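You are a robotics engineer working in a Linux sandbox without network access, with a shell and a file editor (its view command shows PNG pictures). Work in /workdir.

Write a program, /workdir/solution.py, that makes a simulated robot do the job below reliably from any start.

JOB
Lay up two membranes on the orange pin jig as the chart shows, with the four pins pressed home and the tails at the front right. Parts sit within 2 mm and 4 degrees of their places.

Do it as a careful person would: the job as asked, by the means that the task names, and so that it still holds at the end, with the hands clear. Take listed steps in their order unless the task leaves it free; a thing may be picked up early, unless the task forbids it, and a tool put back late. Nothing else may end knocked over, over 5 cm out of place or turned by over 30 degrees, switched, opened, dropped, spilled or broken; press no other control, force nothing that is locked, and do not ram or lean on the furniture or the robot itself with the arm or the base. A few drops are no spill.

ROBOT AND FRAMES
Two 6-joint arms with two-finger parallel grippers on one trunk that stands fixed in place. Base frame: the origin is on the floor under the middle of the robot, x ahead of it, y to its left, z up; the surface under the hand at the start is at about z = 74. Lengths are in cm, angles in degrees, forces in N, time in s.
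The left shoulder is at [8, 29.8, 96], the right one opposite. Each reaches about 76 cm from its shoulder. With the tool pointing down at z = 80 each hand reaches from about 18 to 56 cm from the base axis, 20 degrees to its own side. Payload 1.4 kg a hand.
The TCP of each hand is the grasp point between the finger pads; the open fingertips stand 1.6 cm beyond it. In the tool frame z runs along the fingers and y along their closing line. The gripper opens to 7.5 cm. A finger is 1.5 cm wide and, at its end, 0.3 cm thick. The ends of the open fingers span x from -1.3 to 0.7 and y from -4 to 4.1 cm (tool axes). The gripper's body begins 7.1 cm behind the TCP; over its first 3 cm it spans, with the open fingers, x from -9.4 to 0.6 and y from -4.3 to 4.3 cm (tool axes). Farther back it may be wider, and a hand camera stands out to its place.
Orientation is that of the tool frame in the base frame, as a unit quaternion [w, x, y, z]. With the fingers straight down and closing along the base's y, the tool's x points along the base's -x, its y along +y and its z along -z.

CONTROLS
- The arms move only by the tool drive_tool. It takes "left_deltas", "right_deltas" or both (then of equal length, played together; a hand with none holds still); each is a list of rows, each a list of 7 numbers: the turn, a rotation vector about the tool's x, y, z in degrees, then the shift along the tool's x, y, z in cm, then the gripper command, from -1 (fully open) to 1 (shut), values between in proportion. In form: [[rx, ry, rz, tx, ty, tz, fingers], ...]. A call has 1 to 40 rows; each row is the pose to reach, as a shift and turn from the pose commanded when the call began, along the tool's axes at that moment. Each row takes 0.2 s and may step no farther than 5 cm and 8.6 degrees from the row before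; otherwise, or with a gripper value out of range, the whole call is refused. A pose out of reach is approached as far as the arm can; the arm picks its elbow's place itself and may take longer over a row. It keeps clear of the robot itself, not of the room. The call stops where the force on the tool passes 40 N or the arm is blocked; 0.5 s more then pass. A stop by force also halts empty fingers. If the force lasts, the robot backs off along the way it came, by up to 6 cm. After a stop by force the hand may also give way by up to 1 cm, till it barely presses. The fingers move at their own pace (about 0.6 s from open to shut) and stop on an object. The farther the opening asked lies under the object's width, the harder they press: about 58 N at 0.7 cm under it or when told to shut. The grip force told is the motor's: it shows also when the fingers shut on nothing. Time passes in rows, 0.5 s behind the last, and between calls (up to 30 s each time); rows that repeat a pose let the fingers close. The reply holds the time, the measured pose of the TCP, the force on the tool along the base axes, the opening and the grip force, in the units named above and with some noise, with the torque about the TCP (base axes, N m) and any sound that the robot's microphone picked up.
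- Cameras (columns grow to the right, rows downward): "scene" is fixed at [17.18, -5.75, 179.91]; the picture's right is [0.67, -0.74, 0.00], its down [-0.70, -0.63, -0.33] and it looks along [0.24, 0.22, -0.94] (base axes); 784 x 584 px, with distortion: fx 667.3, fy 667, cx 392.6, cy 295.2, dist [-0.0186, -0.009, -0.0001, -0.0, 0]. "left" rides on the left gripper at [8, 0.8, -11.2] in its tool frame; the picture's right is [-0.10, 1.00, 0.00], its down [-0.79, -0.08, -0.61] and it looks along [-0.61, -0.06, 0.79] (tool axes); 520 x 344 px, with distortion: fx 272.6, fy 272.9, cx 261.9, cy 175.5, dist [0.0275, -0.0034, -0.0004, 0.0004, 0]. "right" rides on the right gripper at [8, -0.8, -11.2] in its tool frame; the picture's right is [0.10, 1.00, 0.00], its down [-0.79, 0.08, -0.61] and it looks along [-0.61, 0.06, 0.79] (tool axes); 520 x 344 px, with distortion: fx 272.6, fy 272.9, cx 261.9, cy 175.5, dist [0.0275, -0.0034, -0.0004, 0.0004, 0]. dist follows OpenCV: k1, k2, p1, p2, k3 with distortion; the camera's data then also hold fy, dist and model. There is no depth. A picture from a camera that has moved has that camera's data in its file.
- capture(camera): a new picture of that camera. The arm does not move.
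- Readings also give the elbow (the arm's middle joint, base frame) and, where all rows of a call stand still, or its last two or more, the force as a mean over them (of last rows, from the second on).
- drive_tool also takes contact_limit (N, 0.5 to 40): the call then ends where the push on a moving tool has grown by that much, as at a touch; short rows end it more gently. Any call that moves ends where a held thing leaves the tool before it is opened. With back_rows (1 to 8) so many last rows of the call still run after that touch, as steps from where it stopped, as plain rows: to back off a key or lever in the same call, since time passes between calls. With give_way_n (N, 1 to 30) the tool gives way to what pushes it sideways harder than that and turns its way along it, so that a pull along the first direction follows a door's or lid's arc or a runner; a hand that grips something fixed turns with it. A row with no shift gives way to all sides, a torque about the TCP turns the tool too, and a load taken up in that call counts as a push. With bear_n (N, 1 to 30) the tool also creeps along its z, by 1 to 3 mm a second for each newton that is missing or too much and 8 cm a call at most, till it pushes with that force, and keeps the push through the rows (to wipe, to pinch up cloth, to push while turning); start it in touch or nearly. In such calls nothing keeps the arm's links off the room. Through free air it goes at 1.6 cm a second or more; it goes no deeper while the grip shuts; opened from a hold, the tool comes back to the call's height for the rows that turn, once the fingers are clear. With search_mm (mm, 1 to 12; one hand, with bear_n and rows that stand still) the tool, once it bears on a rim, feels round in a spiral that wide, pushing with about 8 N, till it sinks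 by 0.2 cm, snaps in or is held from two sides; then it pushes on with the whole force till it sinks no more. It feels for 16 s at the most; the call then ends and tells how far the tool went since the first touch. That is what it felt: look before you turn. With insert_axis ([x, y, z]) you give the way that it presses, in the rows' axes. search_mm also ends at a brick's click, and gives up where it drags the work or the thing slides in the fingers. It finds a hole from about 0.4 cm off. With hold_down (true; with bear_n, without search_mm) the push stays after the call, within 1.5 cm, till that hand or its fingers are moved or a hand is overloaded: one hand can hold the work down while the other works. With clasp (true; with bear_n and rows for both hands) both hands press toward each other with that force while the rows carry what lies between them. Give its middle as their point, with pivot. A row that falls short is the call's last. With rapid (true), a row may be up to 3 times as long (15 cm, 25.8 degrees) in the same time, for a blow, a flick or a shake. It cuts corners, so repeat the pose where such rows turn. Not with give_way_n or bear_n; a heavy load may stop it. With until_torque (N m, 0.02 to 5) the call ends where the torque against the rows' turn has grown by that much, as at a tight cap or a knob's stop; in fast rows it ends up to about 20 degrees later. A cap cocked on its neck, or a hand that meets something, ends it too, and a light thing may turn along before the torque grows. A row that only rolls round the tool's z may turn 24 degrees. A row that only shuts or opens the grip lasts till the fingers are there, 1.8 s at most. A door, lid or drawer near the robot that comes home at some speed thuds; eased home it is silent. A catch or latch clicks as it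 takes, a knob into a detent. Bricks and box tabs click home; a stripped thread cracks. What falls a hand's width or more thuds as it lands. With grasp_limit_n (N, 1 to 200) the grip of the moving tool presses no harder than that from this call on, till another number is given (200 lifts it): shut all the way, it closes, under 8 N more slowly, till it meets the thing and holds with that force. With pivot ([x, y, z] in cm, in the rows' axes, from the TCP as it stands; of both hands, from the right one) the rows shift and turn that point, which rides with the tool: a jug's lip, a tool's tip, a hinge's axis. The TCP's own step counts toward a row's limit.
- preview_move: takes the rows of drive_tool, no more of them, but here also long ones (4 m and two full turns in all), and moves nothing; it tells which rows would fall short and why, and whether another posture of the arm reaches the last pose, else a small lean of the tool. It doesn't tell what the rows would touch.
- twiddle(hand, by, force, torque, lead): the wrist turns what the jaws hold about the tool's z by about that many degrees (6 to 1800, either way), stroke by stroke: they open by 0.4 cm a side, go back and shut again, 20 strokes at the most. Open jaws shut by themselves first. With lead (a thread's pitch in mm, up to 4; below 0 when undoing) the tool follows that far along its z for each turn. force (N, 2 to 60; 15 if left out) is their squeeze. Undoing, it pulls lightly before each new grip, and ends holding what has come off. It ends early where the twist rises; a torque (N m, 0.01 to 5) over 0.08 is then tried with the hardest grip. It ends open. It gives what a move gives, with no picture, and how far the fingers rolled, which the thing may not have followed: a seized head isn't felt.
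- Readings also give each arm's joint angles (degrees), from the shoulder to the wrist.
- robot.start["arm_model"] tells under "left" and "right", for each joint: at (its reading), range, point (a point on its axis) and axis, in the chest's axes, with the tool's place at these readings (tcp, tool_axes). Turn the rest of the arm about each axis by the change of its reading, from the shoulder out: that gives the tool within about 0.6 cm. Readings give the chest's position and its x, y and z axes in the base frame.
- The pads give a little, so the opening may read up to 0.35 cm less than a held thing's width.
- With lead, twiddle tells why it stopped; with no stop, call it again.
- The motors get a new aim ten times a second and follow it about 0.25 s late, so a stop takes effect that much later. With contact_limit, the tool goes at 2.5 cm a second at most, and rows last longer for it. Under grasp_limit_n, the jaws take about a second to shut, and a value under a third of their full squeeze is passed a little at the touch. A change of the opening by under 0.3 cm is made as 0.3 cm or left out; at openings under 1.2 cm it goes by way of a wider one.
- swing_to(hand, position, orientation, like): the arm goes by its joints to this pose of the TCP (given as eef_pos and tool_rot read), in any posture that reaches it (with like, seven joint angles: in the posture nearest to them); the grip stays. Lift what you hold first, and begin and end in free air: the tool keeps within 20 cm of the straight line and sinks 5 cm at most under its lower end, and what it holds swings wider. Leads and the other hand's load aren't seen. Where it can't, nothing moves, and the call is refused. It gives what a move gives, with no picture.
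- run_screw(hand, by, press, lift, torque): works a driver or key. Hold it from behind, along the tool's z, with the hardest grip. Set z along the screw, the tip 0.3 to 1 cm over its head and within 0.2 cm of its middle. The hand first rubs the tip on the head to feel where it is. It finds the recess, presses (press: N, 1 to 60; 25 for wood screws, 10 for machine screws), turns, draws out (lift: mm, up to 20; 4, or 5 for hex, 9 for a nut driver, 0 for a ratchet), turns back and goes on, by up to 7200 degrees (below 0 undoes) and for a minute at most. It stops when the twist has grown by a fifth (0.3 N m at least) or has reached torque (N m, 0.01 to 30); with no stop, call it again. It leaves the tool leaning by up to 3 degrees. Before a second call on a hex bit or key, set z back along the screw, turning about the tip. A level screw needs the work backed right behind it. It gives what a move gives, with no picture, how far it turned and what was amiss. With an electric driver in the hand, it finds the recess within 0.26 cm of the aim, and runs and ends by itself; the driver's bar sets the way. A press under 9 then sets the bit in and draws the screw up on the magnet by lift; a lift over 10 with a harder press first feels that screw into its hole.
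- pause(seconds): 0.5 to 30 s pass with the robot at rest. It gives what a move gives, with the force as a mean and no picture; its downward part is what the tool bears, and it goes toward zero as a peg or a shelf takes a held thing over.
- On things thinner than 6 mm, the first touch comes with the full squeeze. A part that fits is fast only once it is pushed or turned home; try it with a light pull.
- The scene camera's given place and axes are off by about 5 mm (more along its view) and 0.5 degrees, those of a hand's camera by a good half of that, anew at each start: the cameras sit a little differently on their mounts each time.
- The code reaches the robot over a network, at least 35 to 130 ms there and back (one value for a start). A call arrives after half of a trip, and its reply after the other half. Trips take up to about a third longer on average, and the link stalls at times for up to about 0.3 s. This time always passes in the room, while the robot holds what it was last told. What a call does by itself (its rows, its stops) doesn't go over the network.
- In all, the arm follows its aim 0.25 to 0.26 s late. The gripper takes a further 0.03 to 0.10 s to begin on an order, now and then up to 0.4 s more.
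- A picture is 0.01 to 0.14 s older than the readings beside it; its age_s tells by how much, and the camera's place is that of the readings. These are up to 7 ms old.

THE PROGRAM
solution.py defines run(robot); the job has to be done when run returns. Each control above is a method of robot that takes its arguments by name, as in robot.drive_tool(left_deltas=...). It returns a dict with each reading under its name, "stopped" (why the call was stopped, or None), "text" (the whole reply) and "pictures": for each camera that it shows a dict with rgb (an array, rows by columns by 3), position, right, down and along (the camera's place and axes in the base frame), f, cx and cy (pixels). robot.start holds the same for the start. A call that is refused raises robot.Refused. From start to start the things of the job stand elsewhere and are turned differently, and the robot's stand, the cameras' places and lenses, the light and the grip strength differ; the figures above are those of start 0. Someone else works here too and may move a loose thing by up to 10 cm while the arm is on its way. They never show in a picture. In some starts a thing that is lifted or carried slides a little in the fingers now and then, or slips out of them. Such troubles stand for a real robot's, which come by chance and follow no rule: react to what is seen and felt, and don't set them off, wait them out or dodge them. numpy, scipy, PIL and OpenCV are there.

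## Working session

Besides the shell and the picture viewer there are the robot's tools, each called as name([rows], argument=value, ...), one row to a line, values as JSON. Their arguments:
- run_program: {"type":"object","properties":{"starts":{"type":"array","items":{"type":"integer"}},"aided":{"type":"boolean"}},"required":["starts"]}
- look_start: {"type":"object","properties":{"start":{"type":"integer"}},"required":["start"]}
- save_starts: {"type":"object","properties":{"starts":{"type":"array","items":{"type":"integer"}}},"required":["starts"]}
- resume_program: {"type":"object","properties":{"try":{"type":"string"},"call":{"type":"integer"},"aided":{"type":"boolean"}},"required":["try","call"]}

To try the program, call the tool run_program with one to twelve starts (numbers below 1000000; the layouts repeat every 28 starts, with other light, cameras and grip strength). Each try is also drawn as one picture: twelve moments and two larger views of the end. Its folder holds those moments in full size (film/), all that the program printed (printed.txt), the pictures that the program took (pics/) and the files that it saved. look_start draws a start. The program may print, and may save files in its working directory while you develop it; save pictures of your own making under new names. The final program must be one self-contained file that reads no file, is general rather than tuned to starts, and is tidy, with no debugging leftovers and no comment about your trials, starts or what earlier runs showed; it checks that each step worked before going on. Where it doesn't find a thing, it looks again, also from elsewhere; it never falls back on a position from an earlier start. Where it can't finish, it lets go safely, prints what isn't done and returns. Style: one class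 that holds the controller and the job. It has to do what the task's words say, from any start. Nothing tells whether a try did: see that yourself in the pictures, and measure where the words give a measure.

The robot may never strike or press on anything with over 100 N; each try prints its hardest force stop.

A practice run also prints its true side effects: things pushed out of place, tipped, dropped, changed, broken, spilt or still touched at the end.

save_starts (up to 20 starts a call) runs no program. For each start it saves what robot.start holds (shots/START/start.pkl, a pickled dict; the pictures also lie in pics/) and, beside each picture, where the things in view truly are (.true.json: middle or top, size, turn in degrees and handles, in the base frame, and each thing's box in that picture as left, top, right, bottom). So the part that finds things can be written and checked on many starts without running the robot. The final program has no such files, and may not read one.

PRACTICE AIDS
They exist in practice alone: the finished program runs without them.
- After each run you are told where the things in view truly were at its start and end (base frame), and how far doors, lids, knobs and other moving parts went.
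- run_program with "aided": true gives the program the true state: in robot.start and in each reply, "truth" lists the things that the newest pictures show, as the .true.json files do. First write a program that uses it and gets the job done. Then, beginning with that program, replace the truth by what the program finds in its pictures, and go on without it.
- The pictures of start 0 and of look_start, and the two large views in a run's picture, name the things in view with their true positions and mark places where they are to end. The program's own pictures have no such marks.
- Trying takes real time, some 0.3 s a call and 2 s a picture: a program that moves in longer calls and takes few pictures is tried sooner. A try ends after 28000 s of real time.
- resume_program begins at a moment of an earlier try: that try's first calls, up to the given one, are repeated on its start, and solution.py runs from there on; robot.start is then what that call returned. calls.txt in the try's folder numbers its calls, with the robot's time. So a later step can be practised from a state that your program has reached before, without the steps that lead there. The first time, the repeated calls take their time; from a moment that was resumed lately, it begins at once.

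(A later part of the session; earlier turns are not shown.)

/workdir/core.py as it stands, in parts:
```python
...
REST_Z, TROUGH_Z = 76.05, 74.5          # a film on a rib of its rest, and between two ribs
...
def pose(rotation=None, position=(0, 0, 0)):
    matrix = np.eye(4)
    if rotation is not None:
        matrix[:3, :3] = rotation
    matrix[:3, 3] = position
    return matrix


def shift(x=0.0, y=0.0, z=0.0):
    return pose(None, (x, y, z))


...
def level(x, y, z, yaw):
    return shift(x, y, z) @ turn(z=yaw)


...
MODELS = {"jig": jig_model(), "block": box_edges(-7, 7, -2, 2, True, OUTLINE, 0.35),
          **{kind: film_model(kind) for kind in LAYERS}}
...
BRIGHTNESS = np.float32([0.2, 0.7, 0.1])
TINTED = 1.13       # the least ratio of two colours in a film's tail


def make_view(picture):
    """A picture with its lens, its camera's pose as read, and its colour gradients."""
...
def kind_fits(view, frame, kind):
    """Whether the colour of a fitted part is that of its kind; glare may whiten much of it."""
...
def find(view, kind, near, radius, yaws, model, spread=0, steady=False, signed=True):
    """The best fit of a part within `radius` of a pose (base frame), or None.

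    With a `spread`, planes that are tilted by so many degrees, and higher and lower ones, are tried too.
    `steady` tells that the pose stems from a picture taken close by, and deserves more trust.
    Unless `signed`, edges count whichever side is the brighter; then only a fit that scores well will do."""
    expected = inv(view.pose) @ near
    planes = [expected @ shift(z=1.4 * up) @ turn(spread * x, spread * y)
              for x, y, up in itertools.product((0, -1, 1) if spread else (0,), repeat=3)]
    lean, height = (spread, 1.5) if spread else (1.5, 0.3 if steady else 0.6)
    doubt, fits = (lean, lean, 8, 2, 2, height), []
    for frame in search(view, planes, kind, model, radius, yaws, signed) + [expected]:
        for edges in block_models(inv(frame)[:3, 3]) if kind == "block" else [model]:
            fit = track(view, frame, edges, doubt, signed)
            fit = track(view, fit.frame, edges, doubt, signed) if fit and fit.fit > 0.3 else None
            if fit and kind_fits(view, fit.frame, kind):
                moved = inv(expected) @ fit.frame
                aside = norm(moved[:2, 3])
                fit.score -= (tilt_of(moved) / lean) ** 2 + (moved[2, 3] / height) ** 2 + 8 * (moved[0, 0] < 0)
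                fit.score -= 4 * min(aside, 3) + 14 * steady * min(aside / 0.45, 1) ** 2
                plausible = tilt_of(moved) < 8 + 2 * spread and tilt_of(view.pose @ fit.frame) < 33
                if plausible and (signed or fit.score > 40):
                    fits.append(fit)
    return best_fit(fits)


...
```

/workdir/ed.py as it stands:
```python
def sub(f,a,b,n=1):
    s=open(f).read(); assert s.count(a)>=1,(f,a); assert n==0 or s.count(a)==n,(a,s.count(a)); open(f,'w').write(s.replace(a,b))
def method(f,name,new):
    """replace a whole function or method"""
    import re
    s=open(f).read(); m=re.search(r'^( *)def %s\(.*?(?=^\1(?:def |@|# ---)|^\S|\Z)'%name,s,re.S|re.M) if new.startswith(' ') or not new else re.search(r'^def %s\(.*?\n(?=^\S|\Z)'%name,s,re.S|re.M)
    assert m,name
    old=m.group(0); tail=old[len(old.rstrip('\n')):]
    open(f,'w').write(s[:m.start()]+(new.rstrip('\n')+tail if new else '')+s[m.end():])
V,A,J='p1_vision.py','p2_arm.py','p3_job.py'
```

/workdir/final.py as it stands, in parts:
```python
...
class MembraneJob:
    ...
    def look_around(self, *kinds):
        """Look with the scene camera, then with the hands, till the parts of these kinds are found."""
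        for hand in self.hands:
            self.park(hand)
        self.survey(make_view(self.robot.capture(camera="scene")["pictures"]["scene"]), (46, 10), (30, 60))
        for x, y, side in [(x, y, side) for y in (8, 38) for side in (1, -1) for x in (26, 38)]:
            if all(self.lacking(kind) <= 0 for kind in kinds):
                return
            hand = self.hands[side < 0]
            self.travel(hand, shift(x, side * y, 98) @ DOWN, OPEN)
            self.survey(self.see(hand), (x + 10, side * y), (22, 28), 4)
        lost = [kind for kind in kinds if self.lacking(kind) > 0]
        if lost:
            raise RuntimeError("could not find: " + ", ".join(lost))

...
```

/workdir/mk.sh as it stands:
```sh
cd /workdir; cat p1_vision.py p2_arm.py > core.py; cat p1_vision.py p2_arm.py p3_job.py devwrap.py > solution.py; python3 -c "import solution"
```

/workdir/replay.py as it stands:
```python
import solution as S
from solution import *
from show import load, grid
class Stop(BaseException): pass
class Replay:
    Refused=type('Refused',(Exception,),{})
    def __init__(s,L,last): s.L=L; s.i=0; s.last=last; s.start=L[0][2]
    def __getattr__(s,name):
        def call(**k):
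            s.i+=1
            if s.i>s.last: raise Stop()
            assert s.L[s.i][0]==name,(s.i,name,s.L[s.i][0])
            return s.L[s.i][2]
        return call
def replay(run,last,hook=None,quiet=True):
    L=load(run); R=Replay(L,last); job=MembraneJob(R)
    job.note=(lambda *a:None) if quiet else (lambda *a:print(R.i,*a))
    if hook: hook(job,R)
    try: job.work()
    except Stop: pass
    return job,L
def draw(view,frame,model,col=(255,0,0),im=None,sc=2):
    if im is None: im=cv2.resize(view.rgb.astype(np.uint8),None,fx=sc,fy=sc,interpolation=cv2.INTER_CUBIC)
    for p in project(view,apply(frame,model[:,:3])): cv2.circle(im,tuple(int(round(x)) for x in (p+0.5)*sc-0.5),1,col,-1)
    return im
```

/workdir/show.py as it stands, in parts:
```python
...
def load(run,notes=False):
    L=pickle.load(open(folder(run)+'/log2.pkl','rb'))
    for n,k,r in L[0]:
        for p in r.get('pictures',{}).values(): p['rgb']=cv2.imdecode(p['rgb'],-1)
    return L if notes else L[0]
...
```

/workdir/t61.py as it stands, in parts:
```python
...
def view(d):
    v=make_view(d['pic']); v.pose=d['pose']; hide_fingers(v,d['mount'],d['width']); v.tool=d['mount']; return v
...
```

```bash
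cd /workdir; tail -c +58001 p3_job.py; wc p*.py; cat devwrap.py
```

```text
hand.name, plan.pitch, plan.socket, round(plan.cost, 1))
        self.take_pin(plan)
        if hand.load and self.press_pin(hand, BUSHES[index], plan.pitch):
            self.pins.append(index)
            self.let_go(hand, PIN_GAP)
            self.lost = None
        elif hand.load:
            self.put_down(hand)
            self.look_at(hand, self.part("jig"))
        return index in self.pins

    def set_pin(self, index):
        """Get a pin home in this bush, wherever it has to be fetched from."""
        for _ in range(3 * TRIES):
            for pin in self.known(*PINS):
                pin.misses += 1
                if pin.misses > 2:
                    self.forget(pin)
                    self.lost = pin.frame
            if self.lost is not None or not (self.sockets or self.known(*PINS)):
                self.look_for_pin()
            elif self.known("fallen"):
                self.move_fallen(self.part("fallen"))
            elif self.bring_pin(index):
                return
        raise RuntimeError("a pin could not be set")

    # ------------------------------------------------------------ films

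    def half(self, index):
        return self.part("jig").frame @ shift(*HALVES[index])

    def waiting(self, kind):
        """The halves on which a film of this kind comes next."""
        return [index for index, count in enumerate(self.laid) if count == LAYERS.index(kind)]

    def plan_lean(self, hand, place, grip):
        """The cost of the best lean of a film, held by `grip`, over a place, and that lean as a pose."""
        best = (np.inf, np.eye(4))
        for cost, roll, pitch in LEANS:
            lean = shift(y=HOLES[0][1]) @ turn(roll, pitch) @ shift(y=-HOLES[0][1])
            cost += 8 * max(0.0, dip(lean @ grip) - 1.3)
            if cost < best[0] and abs((lean @ grip)[2, 1]) < 0.27:
                cost += self.strain(hand, [place @ shift(z=height) @ lean @ grip for height in (1, 3)], FILM_GAP)
                best = min(best, (cost, lean), key=lambda entry: entry[0])
        return best

    def plan_grip(self, hand, film, frame, grips, onward):
        """The easiest of these grips on a film at this pose; `onward` gives the cost of what follows a grip."""
        best = SimpleNamespace(cost=np.inf, film=film)
        for cost, x, depth, heading, pitch, roll in grips:
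            if cost >= best.cost:
                break
            y, width = (TAIL_Y, TAIL_WIDTH) if x > 9 else (0, FILM_WIDTH)
            tool, gap = frame @ shift(y=y) @ grip_pose(x, 0, heading, pitch, roll), width + FILM_PLAY
            cost += self.strain(hand, [shift(z=height) @ tool for height in (-depth, 1.5)], gap)
            cost += 2 * max(0, film.tried.count(x) - 1)
            if cost >= best.cost or x > EXTENTS[film.kind][1]:
                continue
            rooms = np.minimum(self.room(tool, width, 0.1, film), self.room(tool, gap, 0.1, film) + 0.25)
            grounded, sink = rooms.min() < depth + 0.1, min(depth, *rooms)
            grip = shift(y=y) @ grip_pose(x, -sink, heading, pitch, roll)
            bites = -apply(grip, [(0, side * width / 2, 1.6) for side in (-1, 1)])[:, 2]
            if bites.min() < (-0.2 if grounded else 0.25):
                continue
            hovering = np.minimum(0.3 - bites, rooms - sink - 0.15).max()   # neither under the edge nor on the ground
            cost += grounded + 20 * np.clip(hovering, 0, 0.3)
            if bites.min() < 0.25:          # a film that is pinched by the very tips has to be balanced
                cost += 1 + abs(x) + 6 * self.snags(tool, width)
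            cost += 3 * (self.room(tool, gap, 0.8, film).min() < sink - 0.6)
            cost += onward(grip) if cost < best.cost else 0
            if cost < best.cost:
                best = SimpleNamespace(cost=cost, film=film, hand=hand, grip=grip, grounded=grounded,
                                       x=x, y=y, width=width)
                best.text = (x, round(float(sink), 2), heading, pitch, roll, bool(grounded))  # dev
        return best

    def snags(self, tool, width):
        """Whether a fingertip that shuts on a film of this width runs into the edge of a laid one."""
        tips = [(0, side * gap / 2, 1.6) for gap in (width + FILM_PLAY + 0.4, width - 0.4) for side in (-1, 1)]
        over = [covers("white", apply(inv(self.half(index)) @ tool, tips).T) for index in np.flatnonzero(self.laid)]
        return any((shut & ~wide).any() for wide, shut in np.reshape(over, (-1, 2, 2)))

    def plan_film(self, hand, film, index, frame):
        """The easiest grip with which a hand can take a film from this pose to a half of the jig."""
        far = max(distance(place, hand.shoulder) for place in (frame, self.half(index))) > 70
        grips = [] if far or self.cover(film, frame) else LOOSE_GRIPS if film.loose else FILM_GRIPS
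        plan = self.plan_grip(hand, film, frame, grips, lambda grip: self.plan_lean(hand, self.half(index), grip)[0])
        plan.index = index
        return plan

    def cover(self, film, frame):
        """The other film, if any, that hangs over a film at this pose."""
        for other in self.known(*LAYERS):
            points = apply(inv(other.frame) @ frame, FILM_POINTS).T
            if other is not film and (covers("white", points, -0.2) & (points[2] < -0.7)).sum() > 3:
                return other
        return None

    def plan_layer(self, kind):
        """The plan for the film of this kind that is to be laid next."""
        def plan(film, index):
            frame = self.settled(film, film.frame, 0.4 * film.loose)
            return min((self.plan_film(hand, film, index, frame) for hand in self.hands), key=lambda plan: plan.cost)

        def effort(plan):
            hand = self.hands[int(plan.film.frame[1, 3] < self.half(0)[1, 3])]
            return plan.cost if np.isfinite(plan.cost) else 100 + distance(hand.shoulder, self.half(plan.index))

        choices = [[plan(film, index) for film, index in zip(self.known(kind), order)]
                   for order in itertools.permutations(self.waiting(kind))]
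        plans = min(choices, key=lambda plans: sum(map(effort, plans)))
        return min(plans, key=lambda plan: (not plan.film.loose, plan.cost))

    def take_film(self, plan):
        """Grip a film by its long edges.  Where it lies on something, the fingertips slide over that."""
        hand, film = plan.hand, plan.film
        film.misses += 1
        film.tried.append(plan.x)
        if not self.approach(hand, film, shift(z=0.35 * plan.grounded) @ plan.grip, plan.width + FILM_PLAY):
            return
        if plan.grounded:
            self.shut_on_ground(hand, plan.width - FILM_STOP, FILM_SQUEEZE)
        else:
            self.drive(hand, width=plan.width - FILM_STOP, wait=3, grasp_limit_n=FILM_SQUEEZE)
        if not self.holds(hand, film.kind):
            self.note("empty grip", self.opening(hand))
            self.let_go(hand, plan.width + FILM_PLAY)
            film.loose = True
            self.look_at(hand, film)
            return
        self.forget(film)
        frame = inv(self.tool(hand)) @ film.frame
        frame = shift(y=-(frame @ shift(inv(frame)[0, 3], plan.y))[1, 3]) @ frame
        hand.load = SimpleNamespace(kind=film.kind, frame=frame, origin=self.tool(hand))
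        self.see(hand)

    def thread_film(self, hand, index):
        """Line the held film up over a half and lower its holes onto the pins."""
        jig, film = self.part("jig"), hand.load

        def over(height):
            lean = self.plan_lean(hand, self.half(index), inv(film.frame))[1]
            return self.half(index) @ shift(z=height) @ lean @ inv(film.frame)

        def look():
            if hand.load and self.measure(hand, jig):
                self.note("holes", (apply(inv(self.half(index)) @ self.tool(hand) @ film.frame, np.c_[HOLES, (0, 0)]) - np.c_[HOLES, (0, 0)]).ravel())
                return holes_off(inv(self.half(index)) @ self.tool(hand) @ film.frame)
            return None

        self.travel(hand, over(CARRY_Z - PLATE_Z + 1))
        for attempt in range(TRIES):
            off = look()
            if off is None or off.aside > 4:
                return False
            if off.aside > 0.15 + 0.02 * attempt or off.lower > 3.1:
                self.drive(hand, over(2.7), step=1.5, wait=1)
                continue
            low = max(0.6, dip(shift(z=-PLATE_Z) @ over(0)) + 0.2)
            for _ in range(2):
                self.drive(hand, over(low), step=0.5, wait=1)
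                off = look()
                if off is None:
                    return False
                if off.aside > 0.35 or off.upper < low + 0.3:
                    break
            if off.aside < 0.35 and off.upper < max(1.85, low + 0.3):
                return True
            self.rise(hand, 2.3)
        return False

    def is_laid(self, view, film, index):
        """Whether the picture shows this film flat on the pins of a half, rather than perched on them."""
        kind, place = film.kind, self.part("jig").frame @ laid_pose(film.kind, index)
        fit = track(view, inv(view.pose) @ place, MODELS[kind], (3, 3, 2, 0.5, 0.5, 0.5), signed=False)
        if not (fit and kind_fits(view, fit.frame, kind) and tail_tint(view, fit.frame, kind) > TINTED):
            self.note("laid", kind, "fit %.2f" % (fit.fit if fit else 0), fit and "%.2f" % tail_tint(view, fit.frame, kind), "[]")
            return False
        off, other = holes_off(inv(place) @ view.pose @ fit.frame), None
        if kind == "clear":         # the fit may be that of the spacer under it
            self.hide_others(view, film)
            yaws = np.arange(-20, 21, 4.0)
            other = find(view, kind, place @ shift(z=1), (4, 4), yaws, MODELS[kind], 20, signed=False)
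            film.frame = view.pose @ other.frame if other else film.frame
        laid = fit.fit > (0.5 if kind == "clear" else 0.72) and off.aside < 0.45 and off.upper < 0.8 and not other
        self.note("laid", kind, "fit %.2f" % fit.fit, np.array(list(vars(off).values())), "%.2f" % tail_tint(view, fit.frame, kind), other and round(other.score), "[]" * (not laid))
        return laid

    def check_film(self, hand, film):
        """Look at a film that has left the hand.  It joins a stack if it lies flat on the pins."""
        for index in self.waiting(film.kind):
            for heading in (90, 60, 120) if distance(film.frame, self.half(index)) < 4 else ():
                jig, spot = self.part("jig"), self.half(index) @ shift(1.9, -2.5)
                view = self.view_of(hand, spot, wrap(heading - bearing(hand.arm, spot)), 12)
                view = view if self.measure(hand, jig, view) else self.look_at(hand, jig)
                if view and self.is_laid(view, film, index):
                    self.laid[index] += 1
                    self.forget(film)
                    return True
        self.look_at(hand, film)
        return False

    def lay_film(self, kind):
        """Bring one film of this kind onto a half that waits for it."""
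        for _ in range(3 * TRIES):
            for hand, index in itertools.product(self.hands, self.waiting(kind)):       # a lost one may be on the jig
                if self.lacking(kind) > 0 and self.check_film(hand, self.add(kind, self.half(index), loose=True)):
                    return
            if self.lacking(kind) > 0:
                self.look_around(kind)
            plan = self.plan_layer(kind)
            if self.ease(plan):
                continue
            if not np.isfinite(plan.cost):
                break
            self.note("film plan", kind, plan.hand.name, plan.index, plan.text, plan.film.loose, round(plan.cost, 1))
            hand = plan.hand
            self.take_film(plan)
            if hand.load:
                self.rise(hand, 2)
            for _ in range(3):
                if hand.load and self.thread_film(hand, plan.index):
                    self.let_go(hand, 6.6)
                elif hand.load:
                    self.look_at(hand, self.part("jig"))
            self.put_down(hand)
            if any(film.loose and self.check_film(hand, film) for film in self.known(kind)):
                return
        raise RuntimeError(f"a {kind} film could not be laid")

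    # ------------------------------------------------------------ the whole job

    def prepare(self):
        """Find everything, and let each hand learn its error from the jig."""
        self.look_around("jig", "block", *LAYERS)
        for green in self.known("green"):
            films = [min(self.known(kind), key=lambda film: distance(film.frame, green.frame)) for kind in LAYERS]
            middle = np.median([(inv(green.frame) @ film.frame)[1, 3] for film in films])
            rest = self.add("rest", green.frame @ shift(y=RIB_PITCH * round(middle / RIB_PITCH)))
            for film in films:
                place = inv(rest.frame) @ film.frame
                film.rib = level(0, RIB_PITCH * round(place[1, 3] / RIB_PITCH), 0, 180 * (place[0, 0] < 0))
                film.rest, film.loose = rest, distance(place, film.rib) > 6
            self.follow(green)
        for hand in self.hands[::-1]:
            for _ in range(3):
                if self.look_at(hand, self.part("jig")):
                    break
        self.wall = max(self.wall, apply(self.part("jig").frame, footprint("jig"))[:, 0].max() + 2)
        self.front = min(apply(part.frame, footprint(part.kind))[:, 0].min() for part in self.known("block", "rest"))

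    def jig_is_turned(self):
        return abs(wrap(yaw_of(self.part("jig").frame) - JIG_YAW)) > 25

    def work(self):
        """The steps of the chart."""
        self.prepare()
        for index in range(len(BUSHES)):
            self.set_pin(index)
        if self.jig_is_turned():
            self.turn_jig()
        for kind in LAYERS:
            while self.waiting(kind):
                self.lay_film(kind)
        if self.jig_is_turned():
            self.push_jig(level(*self.part("jig").frame[:3, 3], JIG_YAW))

    def left_to_do(self):
        """What the job still lacks, in words."""
        counts = {"pins to press home": len(BUSHES) - len(self.pins)}
        counts.update({f"{kind} films to lay": sum(count <= layer for count in self.laid)
                       for layer, kind in enumerate(LAYERS)})
        turning = ["the jig to turn"] if self.known("jig") and self.jig_is_turned() else []
        return [f"{what}: {count}" for what, count in counts.items() if count] + turning

    def run(self):
        """Do the job.  However it ends, set down what the hands hold and take them clear."""
        steps = [self.work] + [partial(step, hand) for step in (self.put_down, self.park) for hand in self.hands]
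        for step in steps:
            try:
                step()
            except Exception as trouble:
                print("Stopped:", trouble)
                import traceback; traceback.print_exc(file=sys.stdout)  # dev
        remaining = self.left_to_do()
        print("Not done: " + "; ".join(remaining) if remaining else "Done: both membranes are laid up.")


def run(robot):
    MembraneJob(robot).run()
   536   3857  27166 p1_vision.py
   104    724   5205 p2_arm.py
  1263   8642  73204 p3_job.py
  1903  13223 105575 total


# ---- development wrapper
import sys, pickle, time
np.set_printoptions(precision=2, suppress=True, linewidth=200)
class Logged:
    def __init__(s,robot): s.robot=robot; s.start=robot.start; s.Refused=robot.Refused; s.log=[('start',{},robot.start)]; s.notes=[]
    def __getattr__(s,name):
        f=getattr(s.robot,name)
        def call(**k):
            r=f(**k); s.log.append((name,k,r))
            x=[l[:170] for l in r['text'].split('\n') if not l.startswith(('left_','right_','chest','t:','left j','right j','taken','stops so far','head pan'))]
            if x: print('   #',len(s.log)-1,name,x)
            return r
        return call
def _note(self,*a):
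    print(len(self.robot.log)-1,*a,flush=True)
    self.robot.notes.append((len(self.robot.log)-1,a[0],[(h.error.copy(),h.load and (h.load.kind,h.load.frame.copy())) for h in self.hands],[(p.kind,p.frame.copy()) for p in getattr(self,'parts',[])],list(self.laid),[getattr(h,'mount',None) for h in self.hands]))
MembraneJob.note=_note
def run(robot):
    out=sys.stdout; sys.stdout=open('out.txt','w'); R=Logged(robot); t=time.process_time()
    try:
        MembraneJob(R).run(); R.capture(camera='scene')
    finally:
        print('cpu %.0f'%(time.process_time()-t)); sys.stdout.flush()
        for n,k,r in R.log:
            for p in r.get('pictures',{}).values(): p['rgb']=cv2.imencode('.png',np.ascontiguousarray(p['rgb']))[1]
        pickle.dump((R.log,R.notes),open('log2.pkl','wb'))
        out.write(''.join(l for l in open('out.txt') if l.startswith(('Not ','Stopped'))))
```

View /workdir/runs/062_start176/pics/000_scene.png

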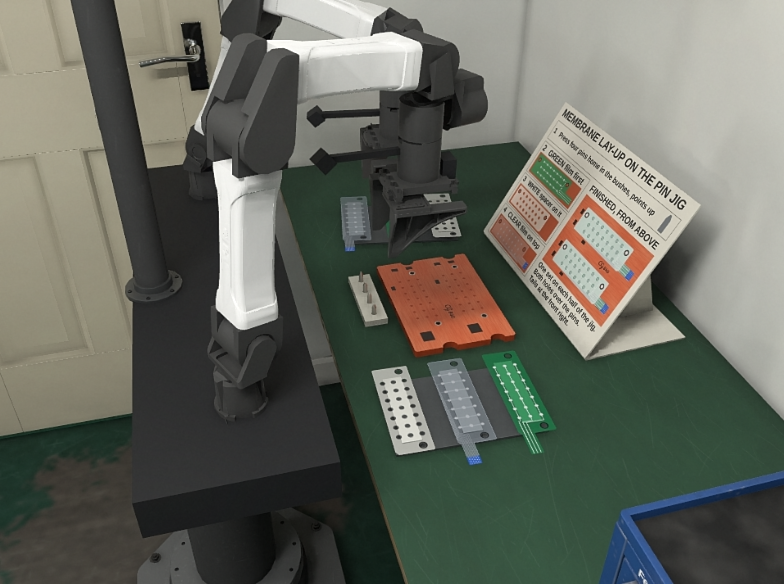

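```bash
cd /workdir; python3 show.py 62_176 3 0.9 3 5 7 15 17 10; python3 - <<'E'
import cv2
im=cv2.imread('runs/062_start176/pics/004_scene.png')
cv2.imwrite('pics/b.png',cv2.resize(im[140:360,280:560],None,fx=4,fy=4,interpolation=cv2.INTER_CUBIC))
E
```

```text
(no output)
```

View /workdir/pics/a.png

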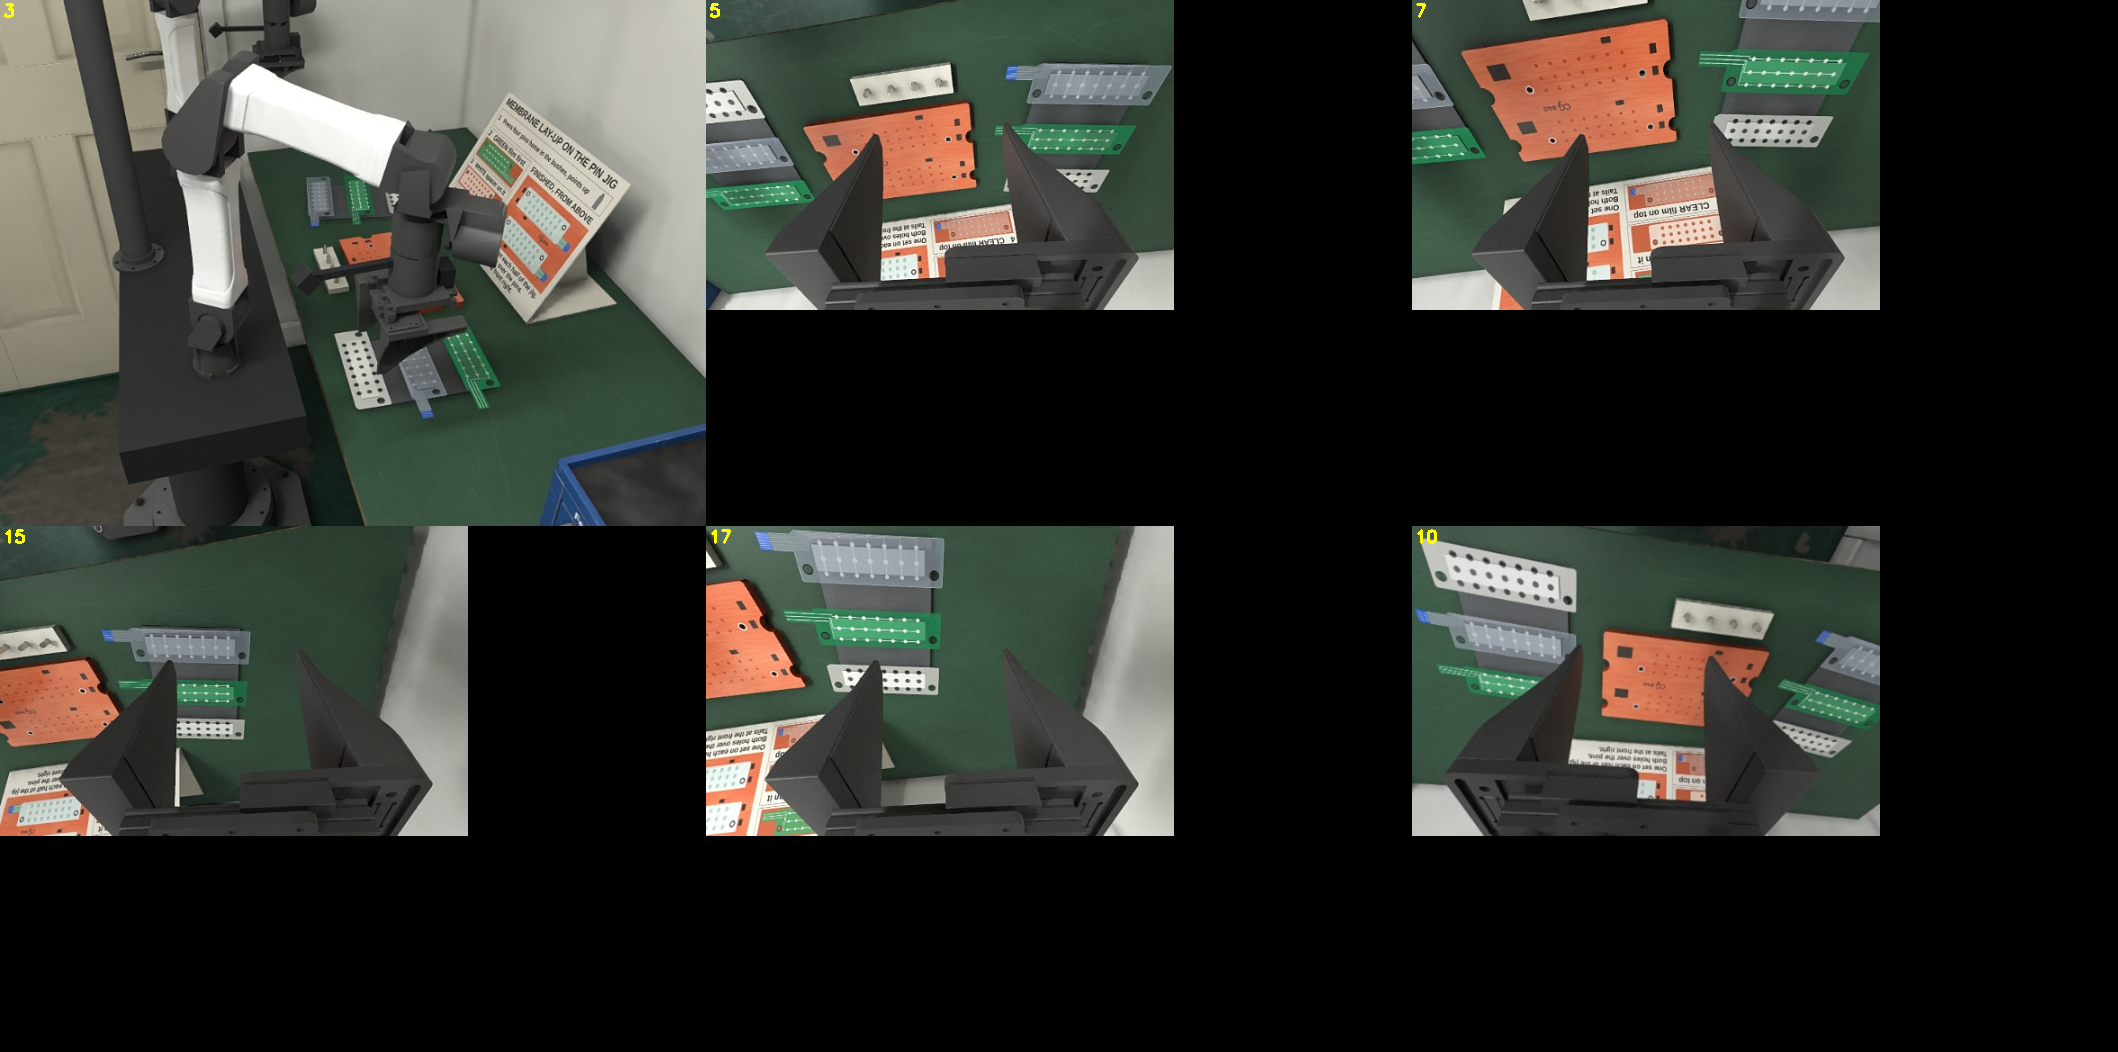

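View /workdir/pics/b.png

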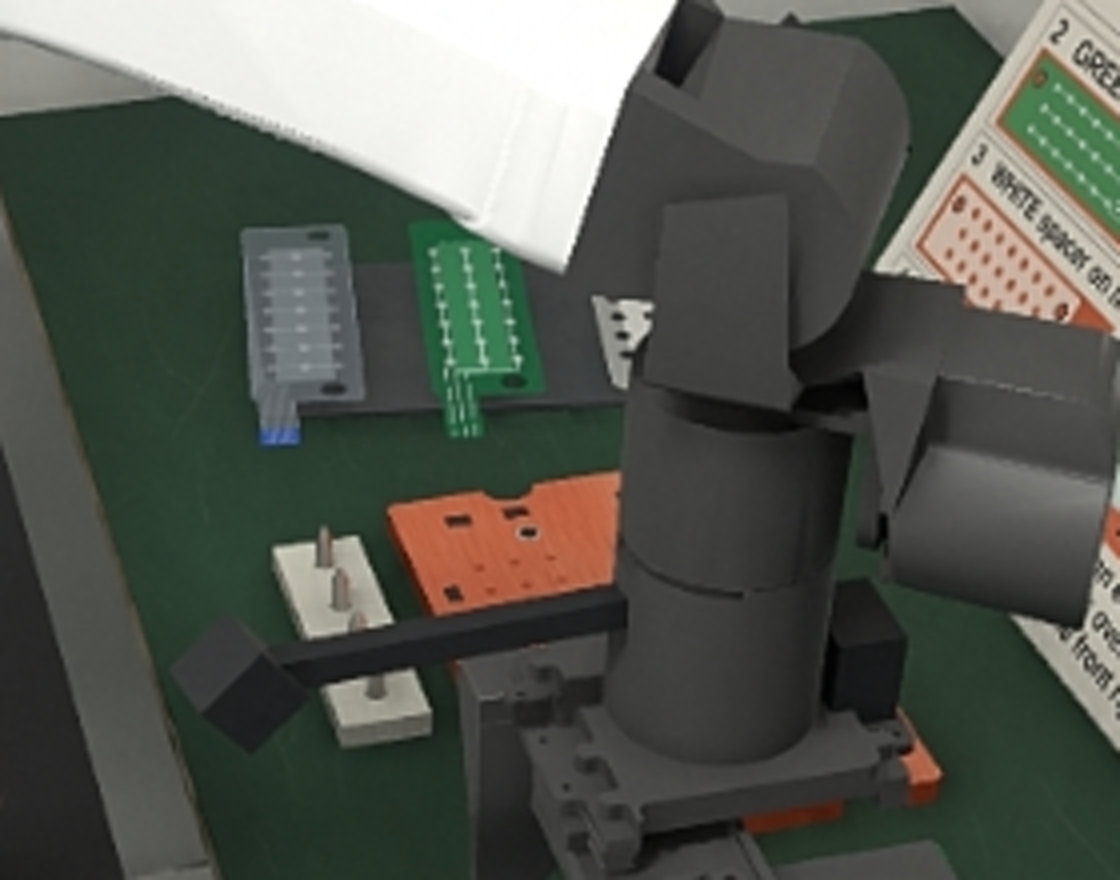

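```bash
cd /workdir; sh mk.sh; nproc; grep -h "survey white (" runs/0[3-6]*/out.txt | sed 's/np.float64//g' | awk '{print $1<=4?"scene":"hand", $4}' | tr -d '(,)' | sort | uniq -c | awk '{printf "%s %s:%s  ", $2,$3,$1} END {print ""}'; for k in green clear; do echo $k; grep -h "survey $k (" runs/0[3-6]*/out.txt | sed 's/np.float64//g' | awk '{print $1<=4?"scene":"hand", $4}' | tr -d '(,)' | sort | uniq -c | awk '{printf "%s %s:%s  ", $2,$3,$1} END {print ""}'; done; python3 - <<'E'
from show import *
L=load('62_176')
print(L[3][2].keys())
for t in L[3][2]['truth']: print(t)
E
```

```text
2
hand 0.31:1  hand 0.34:1  hand 0.35:2  hand 0.36:2  hand 0.37:3  hand 0.38:2  hand 0.4:2  hand 0.43:1  hand 0.44:1  hand 0.45:1  hand 0.47:1  hand 0.48:1  hand 0.49:1  hand 0.51:1  hand 0.56:1  hand 0.57:1  hand 0.58:5  hand 0.59:1  hand 0.62:1  hand 0.65:2  hand 0.7:1  hand 0.73:1  hand 0.74:2  hand 0.75:3  hand 0.77:7  hand 0.78:2  hand 0.79:1  hand 0.81:1  hand 0.82:5  hand 0.83:1  hand 0.86:1  hand 0.87:1  hand 0.98:5  hand 0.99:6  hand 1.0:47  scene 0.41:1  scene 0.43:1  scene 0.45:2  scene 0.46:1  scene 0.48:4  scene 0.49:8  scene 0.5:9  scene 0.51:1  scene 0.52:1  scene 0.53:1  scene 0.54:3  scene 0.55:6  scene 0.56:13  scene 0.57:2  scene 0.58:4  scene 0.6:1  scene 0.61:3  scene 0.63:2  scene 0.66:1  scene 0.68:1  scene 0.74:3  scene 0.77:3  scene 0.78:1  scene 0.8:1  scene 0.81:2  scene 0.83:1  scene 0.84:3  scene 0.85:3  scene 0.86:1  scene 0.87:4  scene 0.9:3  scene 0.91:1  scene 0.92:3  scene 0.93:1  scene 0.94:14  scene 0.97:9  scene 0.98:3  scene 0.99:4  scene 1.0:204  
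green
hand 0.27:1  hand 0.29:3  hand 0.3:6  hand 0.31:2  hand 0.32:3  hand 0.33:3  hand 0.34:6  hand 0.35:3  hand 0.36:6  hand 0.37:3  hand 0.38:5  hand 0.39:2  hand 0.4:3  hand 0.41:3  hand 0.42:3  hand 0.43:1  hand 0.44:1  hand 0.45:1  hand 0.46:2  hand 0.47:2  hand 0.51:2  hand 0.53:1  hand 0.58:1  hand 0.61:1  hand 0.62:2  hand 0.69:2  hand 0.7:2  hand 0.72:3  hand 0.73:1  hand 0.77:1  hand 0.79:2  hand 0.81:1  hand 0.93:4  hand 0.95:7  hand 0.96:6  hand 0.97:3  hand 0.98:9  hand 0.99:6  hand 1.0:15  scene 0.31:2  scene 0.32:1  scene 0.33:2  scene 0.37:2  scene 0.42:2  scene 0.43:2  scene 0.44:6  scene 0.49:1  scene 0.5:1  scene 0.52:2  scene 0.56:1  scene 0.57:1  scene 0.59:2  scene 0.6:2  scene 0.62:1  scene 0.64:2  scene 0.65:8  scene 0.66:5  scene 0.67:7  scene 0.68:1  scene 0.69:2  scene 0.7:9  scene 0.73:1  scene 0.74:5  scene 0.76:4  scene 0.78:1  scene 0.79:9  scene 0.8:5  scene 0.81:1  scene 0.84:11  scene 0.85:7  scene 0.86:2  scene 0.89:2  scene 0.91:4  scene 0.92:1  scene 0.94:8  scene 0.95:17  scene 0.96:20  scene 0.97:20  scene 0.98:39  scene 0.99:61  scene 1.0:34  
clear
hand 0.3:1  hand 0.31:6  hand 0.32:10  hand 0.33:2  hand 0.34:2  hand 0.35:6  hand 0.36:7  hand 0.37:9  hand 0.38:7  hand 0.39:13  hand 0.4:8  hand 0.41:3  hand 0.42:8  hand 0.43:10  hand 0.44:6  hand 0.45:8  hand 0.46:13  hand 0.47:9  hand 0.48:6  hand 0.49:8  hand 0.52:2  hand 0.53:3  hand 0.54:1  hand 0.55:1  hand 0.56:4  hand 0.57:1  hand 0.58:5  hand 0.59:2  hand 0.62:1  hand 0.63:1  hand 0.64:1  hand 0.65:4  hand 0.66:1  hand 0.68:4  hand 0.69:4  hand 0.71:1  hand 0.72:1  hand 0.73:2  hand 0.74:1  hand 0.76:2  hand 0.79:3  hand 0.81:3  hand 0.83:2  hand 0.84:1  hand 0.85:1  hand 0.86:4  hand 0.87:6  hand 0.88:5  hand 0.89:4  hand 0.9:1  hand 0.91:1  hand 0.92:3  hand 0.93:5  hand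 0.94:5  hand 0.95:2  hand 0.96:4  hand 0.97:11  hand 0.98:12  hand 0.99:26  hand 1.0:25  scene 0.3:2  scene 0.31:1  scene 0.33:1  scene 0.34:4  scene 0.35:7  scene 0.36:3  scene 0.37:8  scene 0.38:5  scene 0.39:2  scene 0.4:1  scene 0.41:2  scene 0.42:2  scene 0.44:3  scene 0.45:1  scene 0.46:2  scene 0.47:1  scene 0.48:4  scene 0.49:5  scene 0.5:4  scene 0.51:2  scene 0.52:5  scene 0.53:2  scene 0.54:3  scene 0.55:3  scene 0.56:4  scene 0.57:4  scene 0.59:4  scene 0.6:4  scene 0.61:2  scene 0.62:3  scene 0.63:4  scene 0.64:2  scene 0.65:3  scene 0.67:1  scene 0.7:1  scene 0.72:1  scene 0.73:1  scene 0.74:1  scene 0.75:1  scene 0.76:10  scene 0.77:6  scene 0.78:2  scene 0.79:2  scene 0.81:14  scene 0.82:1  scene 0.83:1  scene 0.84:1  scene 0.85:3  scene 0.86:3  scene 0.87:5  scene 0.88:8  scene 0.89:1  scene 0.9:2  scene 0.91:6  scene 0.92:4  scene 0.93:9  scene 0.94:10  scene 0.95:23  scene 0.96:9  scene 0.97:11  scene 0.98:21  scene 0.99:27  scene 1.0:30  
dict_keys(['stopped', 'text', 'taken', 'truth', 'pictures'])
{'name': 'pin jig', 'centre': [43.5, -1.0, 74.6], 'size': [26.0, 17.6, 1.2], 'yaw': -90.0, 'tilt': 0, 'foot_top_z': [74.0, 75.2]}
{'name': 'clear keypad film', 'centre': [34.3, 27.7, 76.0], 'size': [21.8, 5.6, 0.1], 'yaw': -101.0, 'tilt': 0, 'foot_top_z': [76.0, 76.1]}
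{'name': 'green keypad film', 'centre': [43.1, 26.1, 76.0], 'size': [21.8, 5.6, 0.1], 'yaw': -101.0, 'tilt': 0, 'foot_top_z': [76.0, 76.1]}
{'name': 'white spacer film', 'centre': [52.3, 26.3, 76.0], 'size': [18.0, 5.6, 0.1], 'yaw': -101.0, 'tilt': 0, 'foot_top_z': [76.0, 76.1]}
{'name': 'white spacer film', 'centre': [28.7, -26.7, 76.0], 'size': [18.0, 5.6, 0.1], 'yaw': -93.0, 'tilt': 0, 'foot_top_z': [76.0, 76.1]}
{'name': 'clear keypad film', 'centre': [37.6, -29.0, 76.0], 'size': [21.8, 5.6, 0.1], 'yaw': -93.0, 'tilt': 0, 'foot_top_z': [76.0, 76.1]}
{'name': 'green keypad film', 'centre': [46.6, -29.5, 76.0], 'size': [21.8, 5.6, 0.1], 'yaw': -93.0, 'tilt': 0, 'foot_top_z': [76.0, 76.1]}
{'name': 'register pin', 'centre': [30.8, 8.0, 75.7], 'size': [0.8, 0.8, 3.0], 'yaw': -91.0, 'tilt': 0, 'foot_top_z': [74.2, 77.2]}
{'name': 'register pin', 'centre': [30.7, 4.6, 75.7], 'size': [0.8, 0.8, 3.0], 'yaw': -91.0, 'tilt': 0, 'foot_top_z': [74.2, 77.2]}
{'name': 'register pin', 'centre': [30.7, 1.2, 75.7], 'size': [0.8, 0.8, 3.0], 'yaw': -91.0, 'tilt': 0, 'foot_top_z': [74.2, 77.2]}
{'name': 'register pin', 'centre': [30.7, -2.2, 75.7], 'size': [0.8, 0.8, 3.0], 'yaw': -91.0, 'tilt': 0, 'foot_top_z': [74.2, 77.2]}
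{'name': 'door lever', 'centre': [3.9, 67.2, 102.1], 'handles': [[0.8, 59.4, 102.2]], 'moves': 'turns', 'axis': [0.0, -1.0, 0.0], 'pivot': [7.8, 65.2, 102.0], 'now': -0.0, 'shut_open': [0.0, 40.0]}
{'name': 'film rest', 'centre': [37.7, -27.1, 75.0], 'size': [15.0, 23.0, 2.0], 'yaw': -93.0, 'tilt': 0, 'foot_top_z': [74.0, 76.0]}
{'name': 'film rest', 'centre': [43.5, 27.9, 75.0], 'size': [15.0, 23.0, 2.0], 'yaw': -101.0, 'tilt': 0, 'foot_top_z': [74.0, 76.0]}
```

```bash
cd /workdir; cat > t90.py <<'E'
from replay import *
import glob,pickle,sys
from multiprocessing import Pool
KIND={'clear keypad film':'clear','green keypad film':'green','white spacer film':'white'}
def one(f):
    out=[]
    try: L=pickle.load(open(f,'rb'))[0]
    except Exception: return out
    for i,(n,k,r) in enumerate(L[:14]):
        if n!='capture' or 'truth' not in r: continue
        name,p=list(r['pictures'].items())[0]
        p=dict(p); p['rgb']=cv2.imdecode(p['rgb'],-1); view=make_view(p)
        if name!='scene':
            continue
        for t in r['truth']:
            k=KIND.get(t['name'])
            if k in ('white','clear'):
                near=level(*t['centre'][:2],REST_Z,t['yaw'])@shift(-1.9*(k!='white'))
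                res={}
                for c in ('white','clear'):
                    yaws=np.arange(-12,13,4.)
                    fit=find(view,c,near,(4,4),np.r_[yaws,yaws+180],MODELS[c],0 if name=='scene' else 4)
                    res[c]=fit and (fit.fit,fit.shown,fit.share[:3],norm((inv(near)@view.pose@fit.frame)[:2,3]))
                out.append((f.split('/')[1],i,name,k,res))
    return out
if __name__=='__main__':
    fs=sorted(glob.glob('runs/0[3-6]*/log2.pkl'))
    seen={}
    for f in fs: seen[f.split('start')[1]]=f
    with Pool(2) as P: R=sum(P.map(one,list(seen.values())),[])
    pickle.dump(R,open('t90.pkl','wb')); print(len(R))
E
OMP_NUM_THREADS=1 timeout 550 python3 t90.py; python3 - <<'E'
import pickle,numpy as np
np.set_printoptions(precision=2,suppress=True,linewidth=200)
R=pickle.load(open('/workdir/t90.pkl','rb'))
for f,i,n,k,res in R:
    o='white' if k=='clear' else 'clear'
    a,b=res[k],res[o]
    if b and b[0]>0.56 or (a and 0.6<a[0]<0.7): print(f,k,'own',a and '%.2f %s %.1f'%(a[0],np.array(a[2]),a[3]),'| rival',b and '%.2f %s %.1f'%(b[0],np.array(b[2]),b[3]))
E
```

```text
364
054_start13 clear own 0.76 [0.95 0.56 1.  ] 1.8 | rival 0.57 [0.92 0.4  0.41] 3.2
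054_start13 clear own 0.63 [0.71 0.59 0.62] 0.3 | rival 0.37 [0.63 0.16 0.62] 1.4
052_start20 clear own 0.88 [1.   0.76 1.  ] 0.9 | rival 0.56 [0.75 0.57 0.09] 1.4
054_start22 clear own 0.60 [0.58 0.52 1.  ] 1.0 | rival 0.39 [0.67 0.07 1.  ] 1.0
031_start23 clear own 0.79 [1.  0.6 1. ] 1.0 | rival 0.57 [0.89 0.41 0.44] 1.7
051_start27 clear own 0.81 [1.   0.63 1.  ] 1.4 | rival 0.57 [0.74 0.5  0.47] 2.8
043_start30 clear own 0.65 [0.74 0.6  0.62] 0.7 | rival 0.36 [0.6  0.17 0.59] 0.3
045_start53 white own 0.61 [0.62 0.64 0.47] 0.8 | rival 0.38 [0.51 0.29 0.41] 2.6
055_start113 white own 0.61 [0.71 0.56 0.56] 0.6 | rival 0.31 [0.54 0.07 0.66] 0.5
056_start114 white own 0.60 [0.66 0.6  0.5 ] 0.7 | rival 0.36 [0.64 0.1  0.69] 0.3
055_start115 white own 0.66 [0.6  0.71 0.62] 0.3 | rival None
055_start117 clear own 0.65 [0.56 0.75 0.5 ] 1.0 | rival 0.35 [0.56 0.29 0.16] 1.8
058_start123 clear own 0.60 [0.67 0.59 0.5 ] 2.7 | rival 0.37 [0.58 0.26 0.34] 3.0
057_start128 white own 0.68 [0.64 0.63 1.  ] 1.1 | rival 0.35 [0.41 0.14 1.  ] 1.6
057_start129 clear own 0.93 [1.   0.88 0.94] 0.6 | rival 0.58 [0.82 0.51 0.31] 1.2
057_start130 clear own 0.89 [1.   0.79 1.  ] 0.5 | rival 0.56 [0.89 0.36 0.62] 0.9
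057_start132 white own 0.61 [0.68 0.52 0.78] 0.9 | rival None
059_start145 clear own 0.65 [0.75 0.61 0.5 ] 0.7 | rival 0.35 [0.62 0.27 0.09] 1.3
061_start163 clear own 0.81 [1.   0.64 1.  ] 1.7 | rival 0.57 [0.84 0.36 0.81] 2.9
061_start164 clear own 0.87 [0.84 0.86 1.  ] 2.4 | rival 0.65 [0.74 0.66 0.41] 4.0
062_start171 clear own 0.87 [0.86 0.84 1.  ] 1.0 | rival 0.57 [0.9  0.4  0.47] 0.8
062_start176 clear own 0.77 [1.   0.56 1.  ] 3.7 | rival 0.63 [0.89 0.51 0.5 ] 4.9
062_start176 clear own 0.68 [0.65 0.71 0.62] 2.0 | rival 0.34 [0.51 0.28 0.19] 1.6
```

```bash
cd /workdir; for k in white green clear; do echo $k; grep -hE "^[0-9]+ measure (left|right) $k" runs/0[3-6]*/out.txt | awk '{printf "%.2f\n", int($6*20+0.001)/20}' | sort | uniq -c | awk '{printf "%s:%s  ", $2,$1} END {print ""}'; done; grep -E "^[0-9]+ measure (left|right) white fit 0\.[56]" runs/0[3-6]*/out.txt | cut -c1-220 | head -40
```

```text
white
0.70:3  0.75:2  0.80:14  0.85:22  0.90:47  0.95:449  1.00:1116  
green
0.55:1  0.65:3  0.70:25  0.75:27  0.80:52  0.85:126  0.90:143  0.95:325  1.00:682  
clear
0.55:5  0.60:3  0.65:5  0.70:7  0.75:31  0.80:77  0.85:152  0.90:188  0.95:622  1.00:356  
```

```bash
cd /workdir; python3 - <<'E'
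from ed import *
sub(V,'''TINTED = 1.13       # the least ratio of two colours in a film's tail
''','''TINTED = 1.13       # the least ratio of two colours in a film's tail
WHITE_FIT = 0.7     # the least fit of a white film; much of its model fits the clear film too
''')
sub(V,'''            if fit and kind_fits(view, fit.frame, kind):
                moved = inv(expected) @ fit.frame''','''            if fit and kind_fits(view, fit.frame, kind) and (kind != "white" or fit.fit > WHITE_FIT):
                moved = inv(expected) @ fit.frame''')
sub(J,'''for y in (8, 38) for side in (1, -1) for x in (26, 38)]:''','''for y in (8, 38, 23) for side in (1, -1) for x in (26, 38)]:''')
E
sh mk.sh
```

```text
(no output)
```

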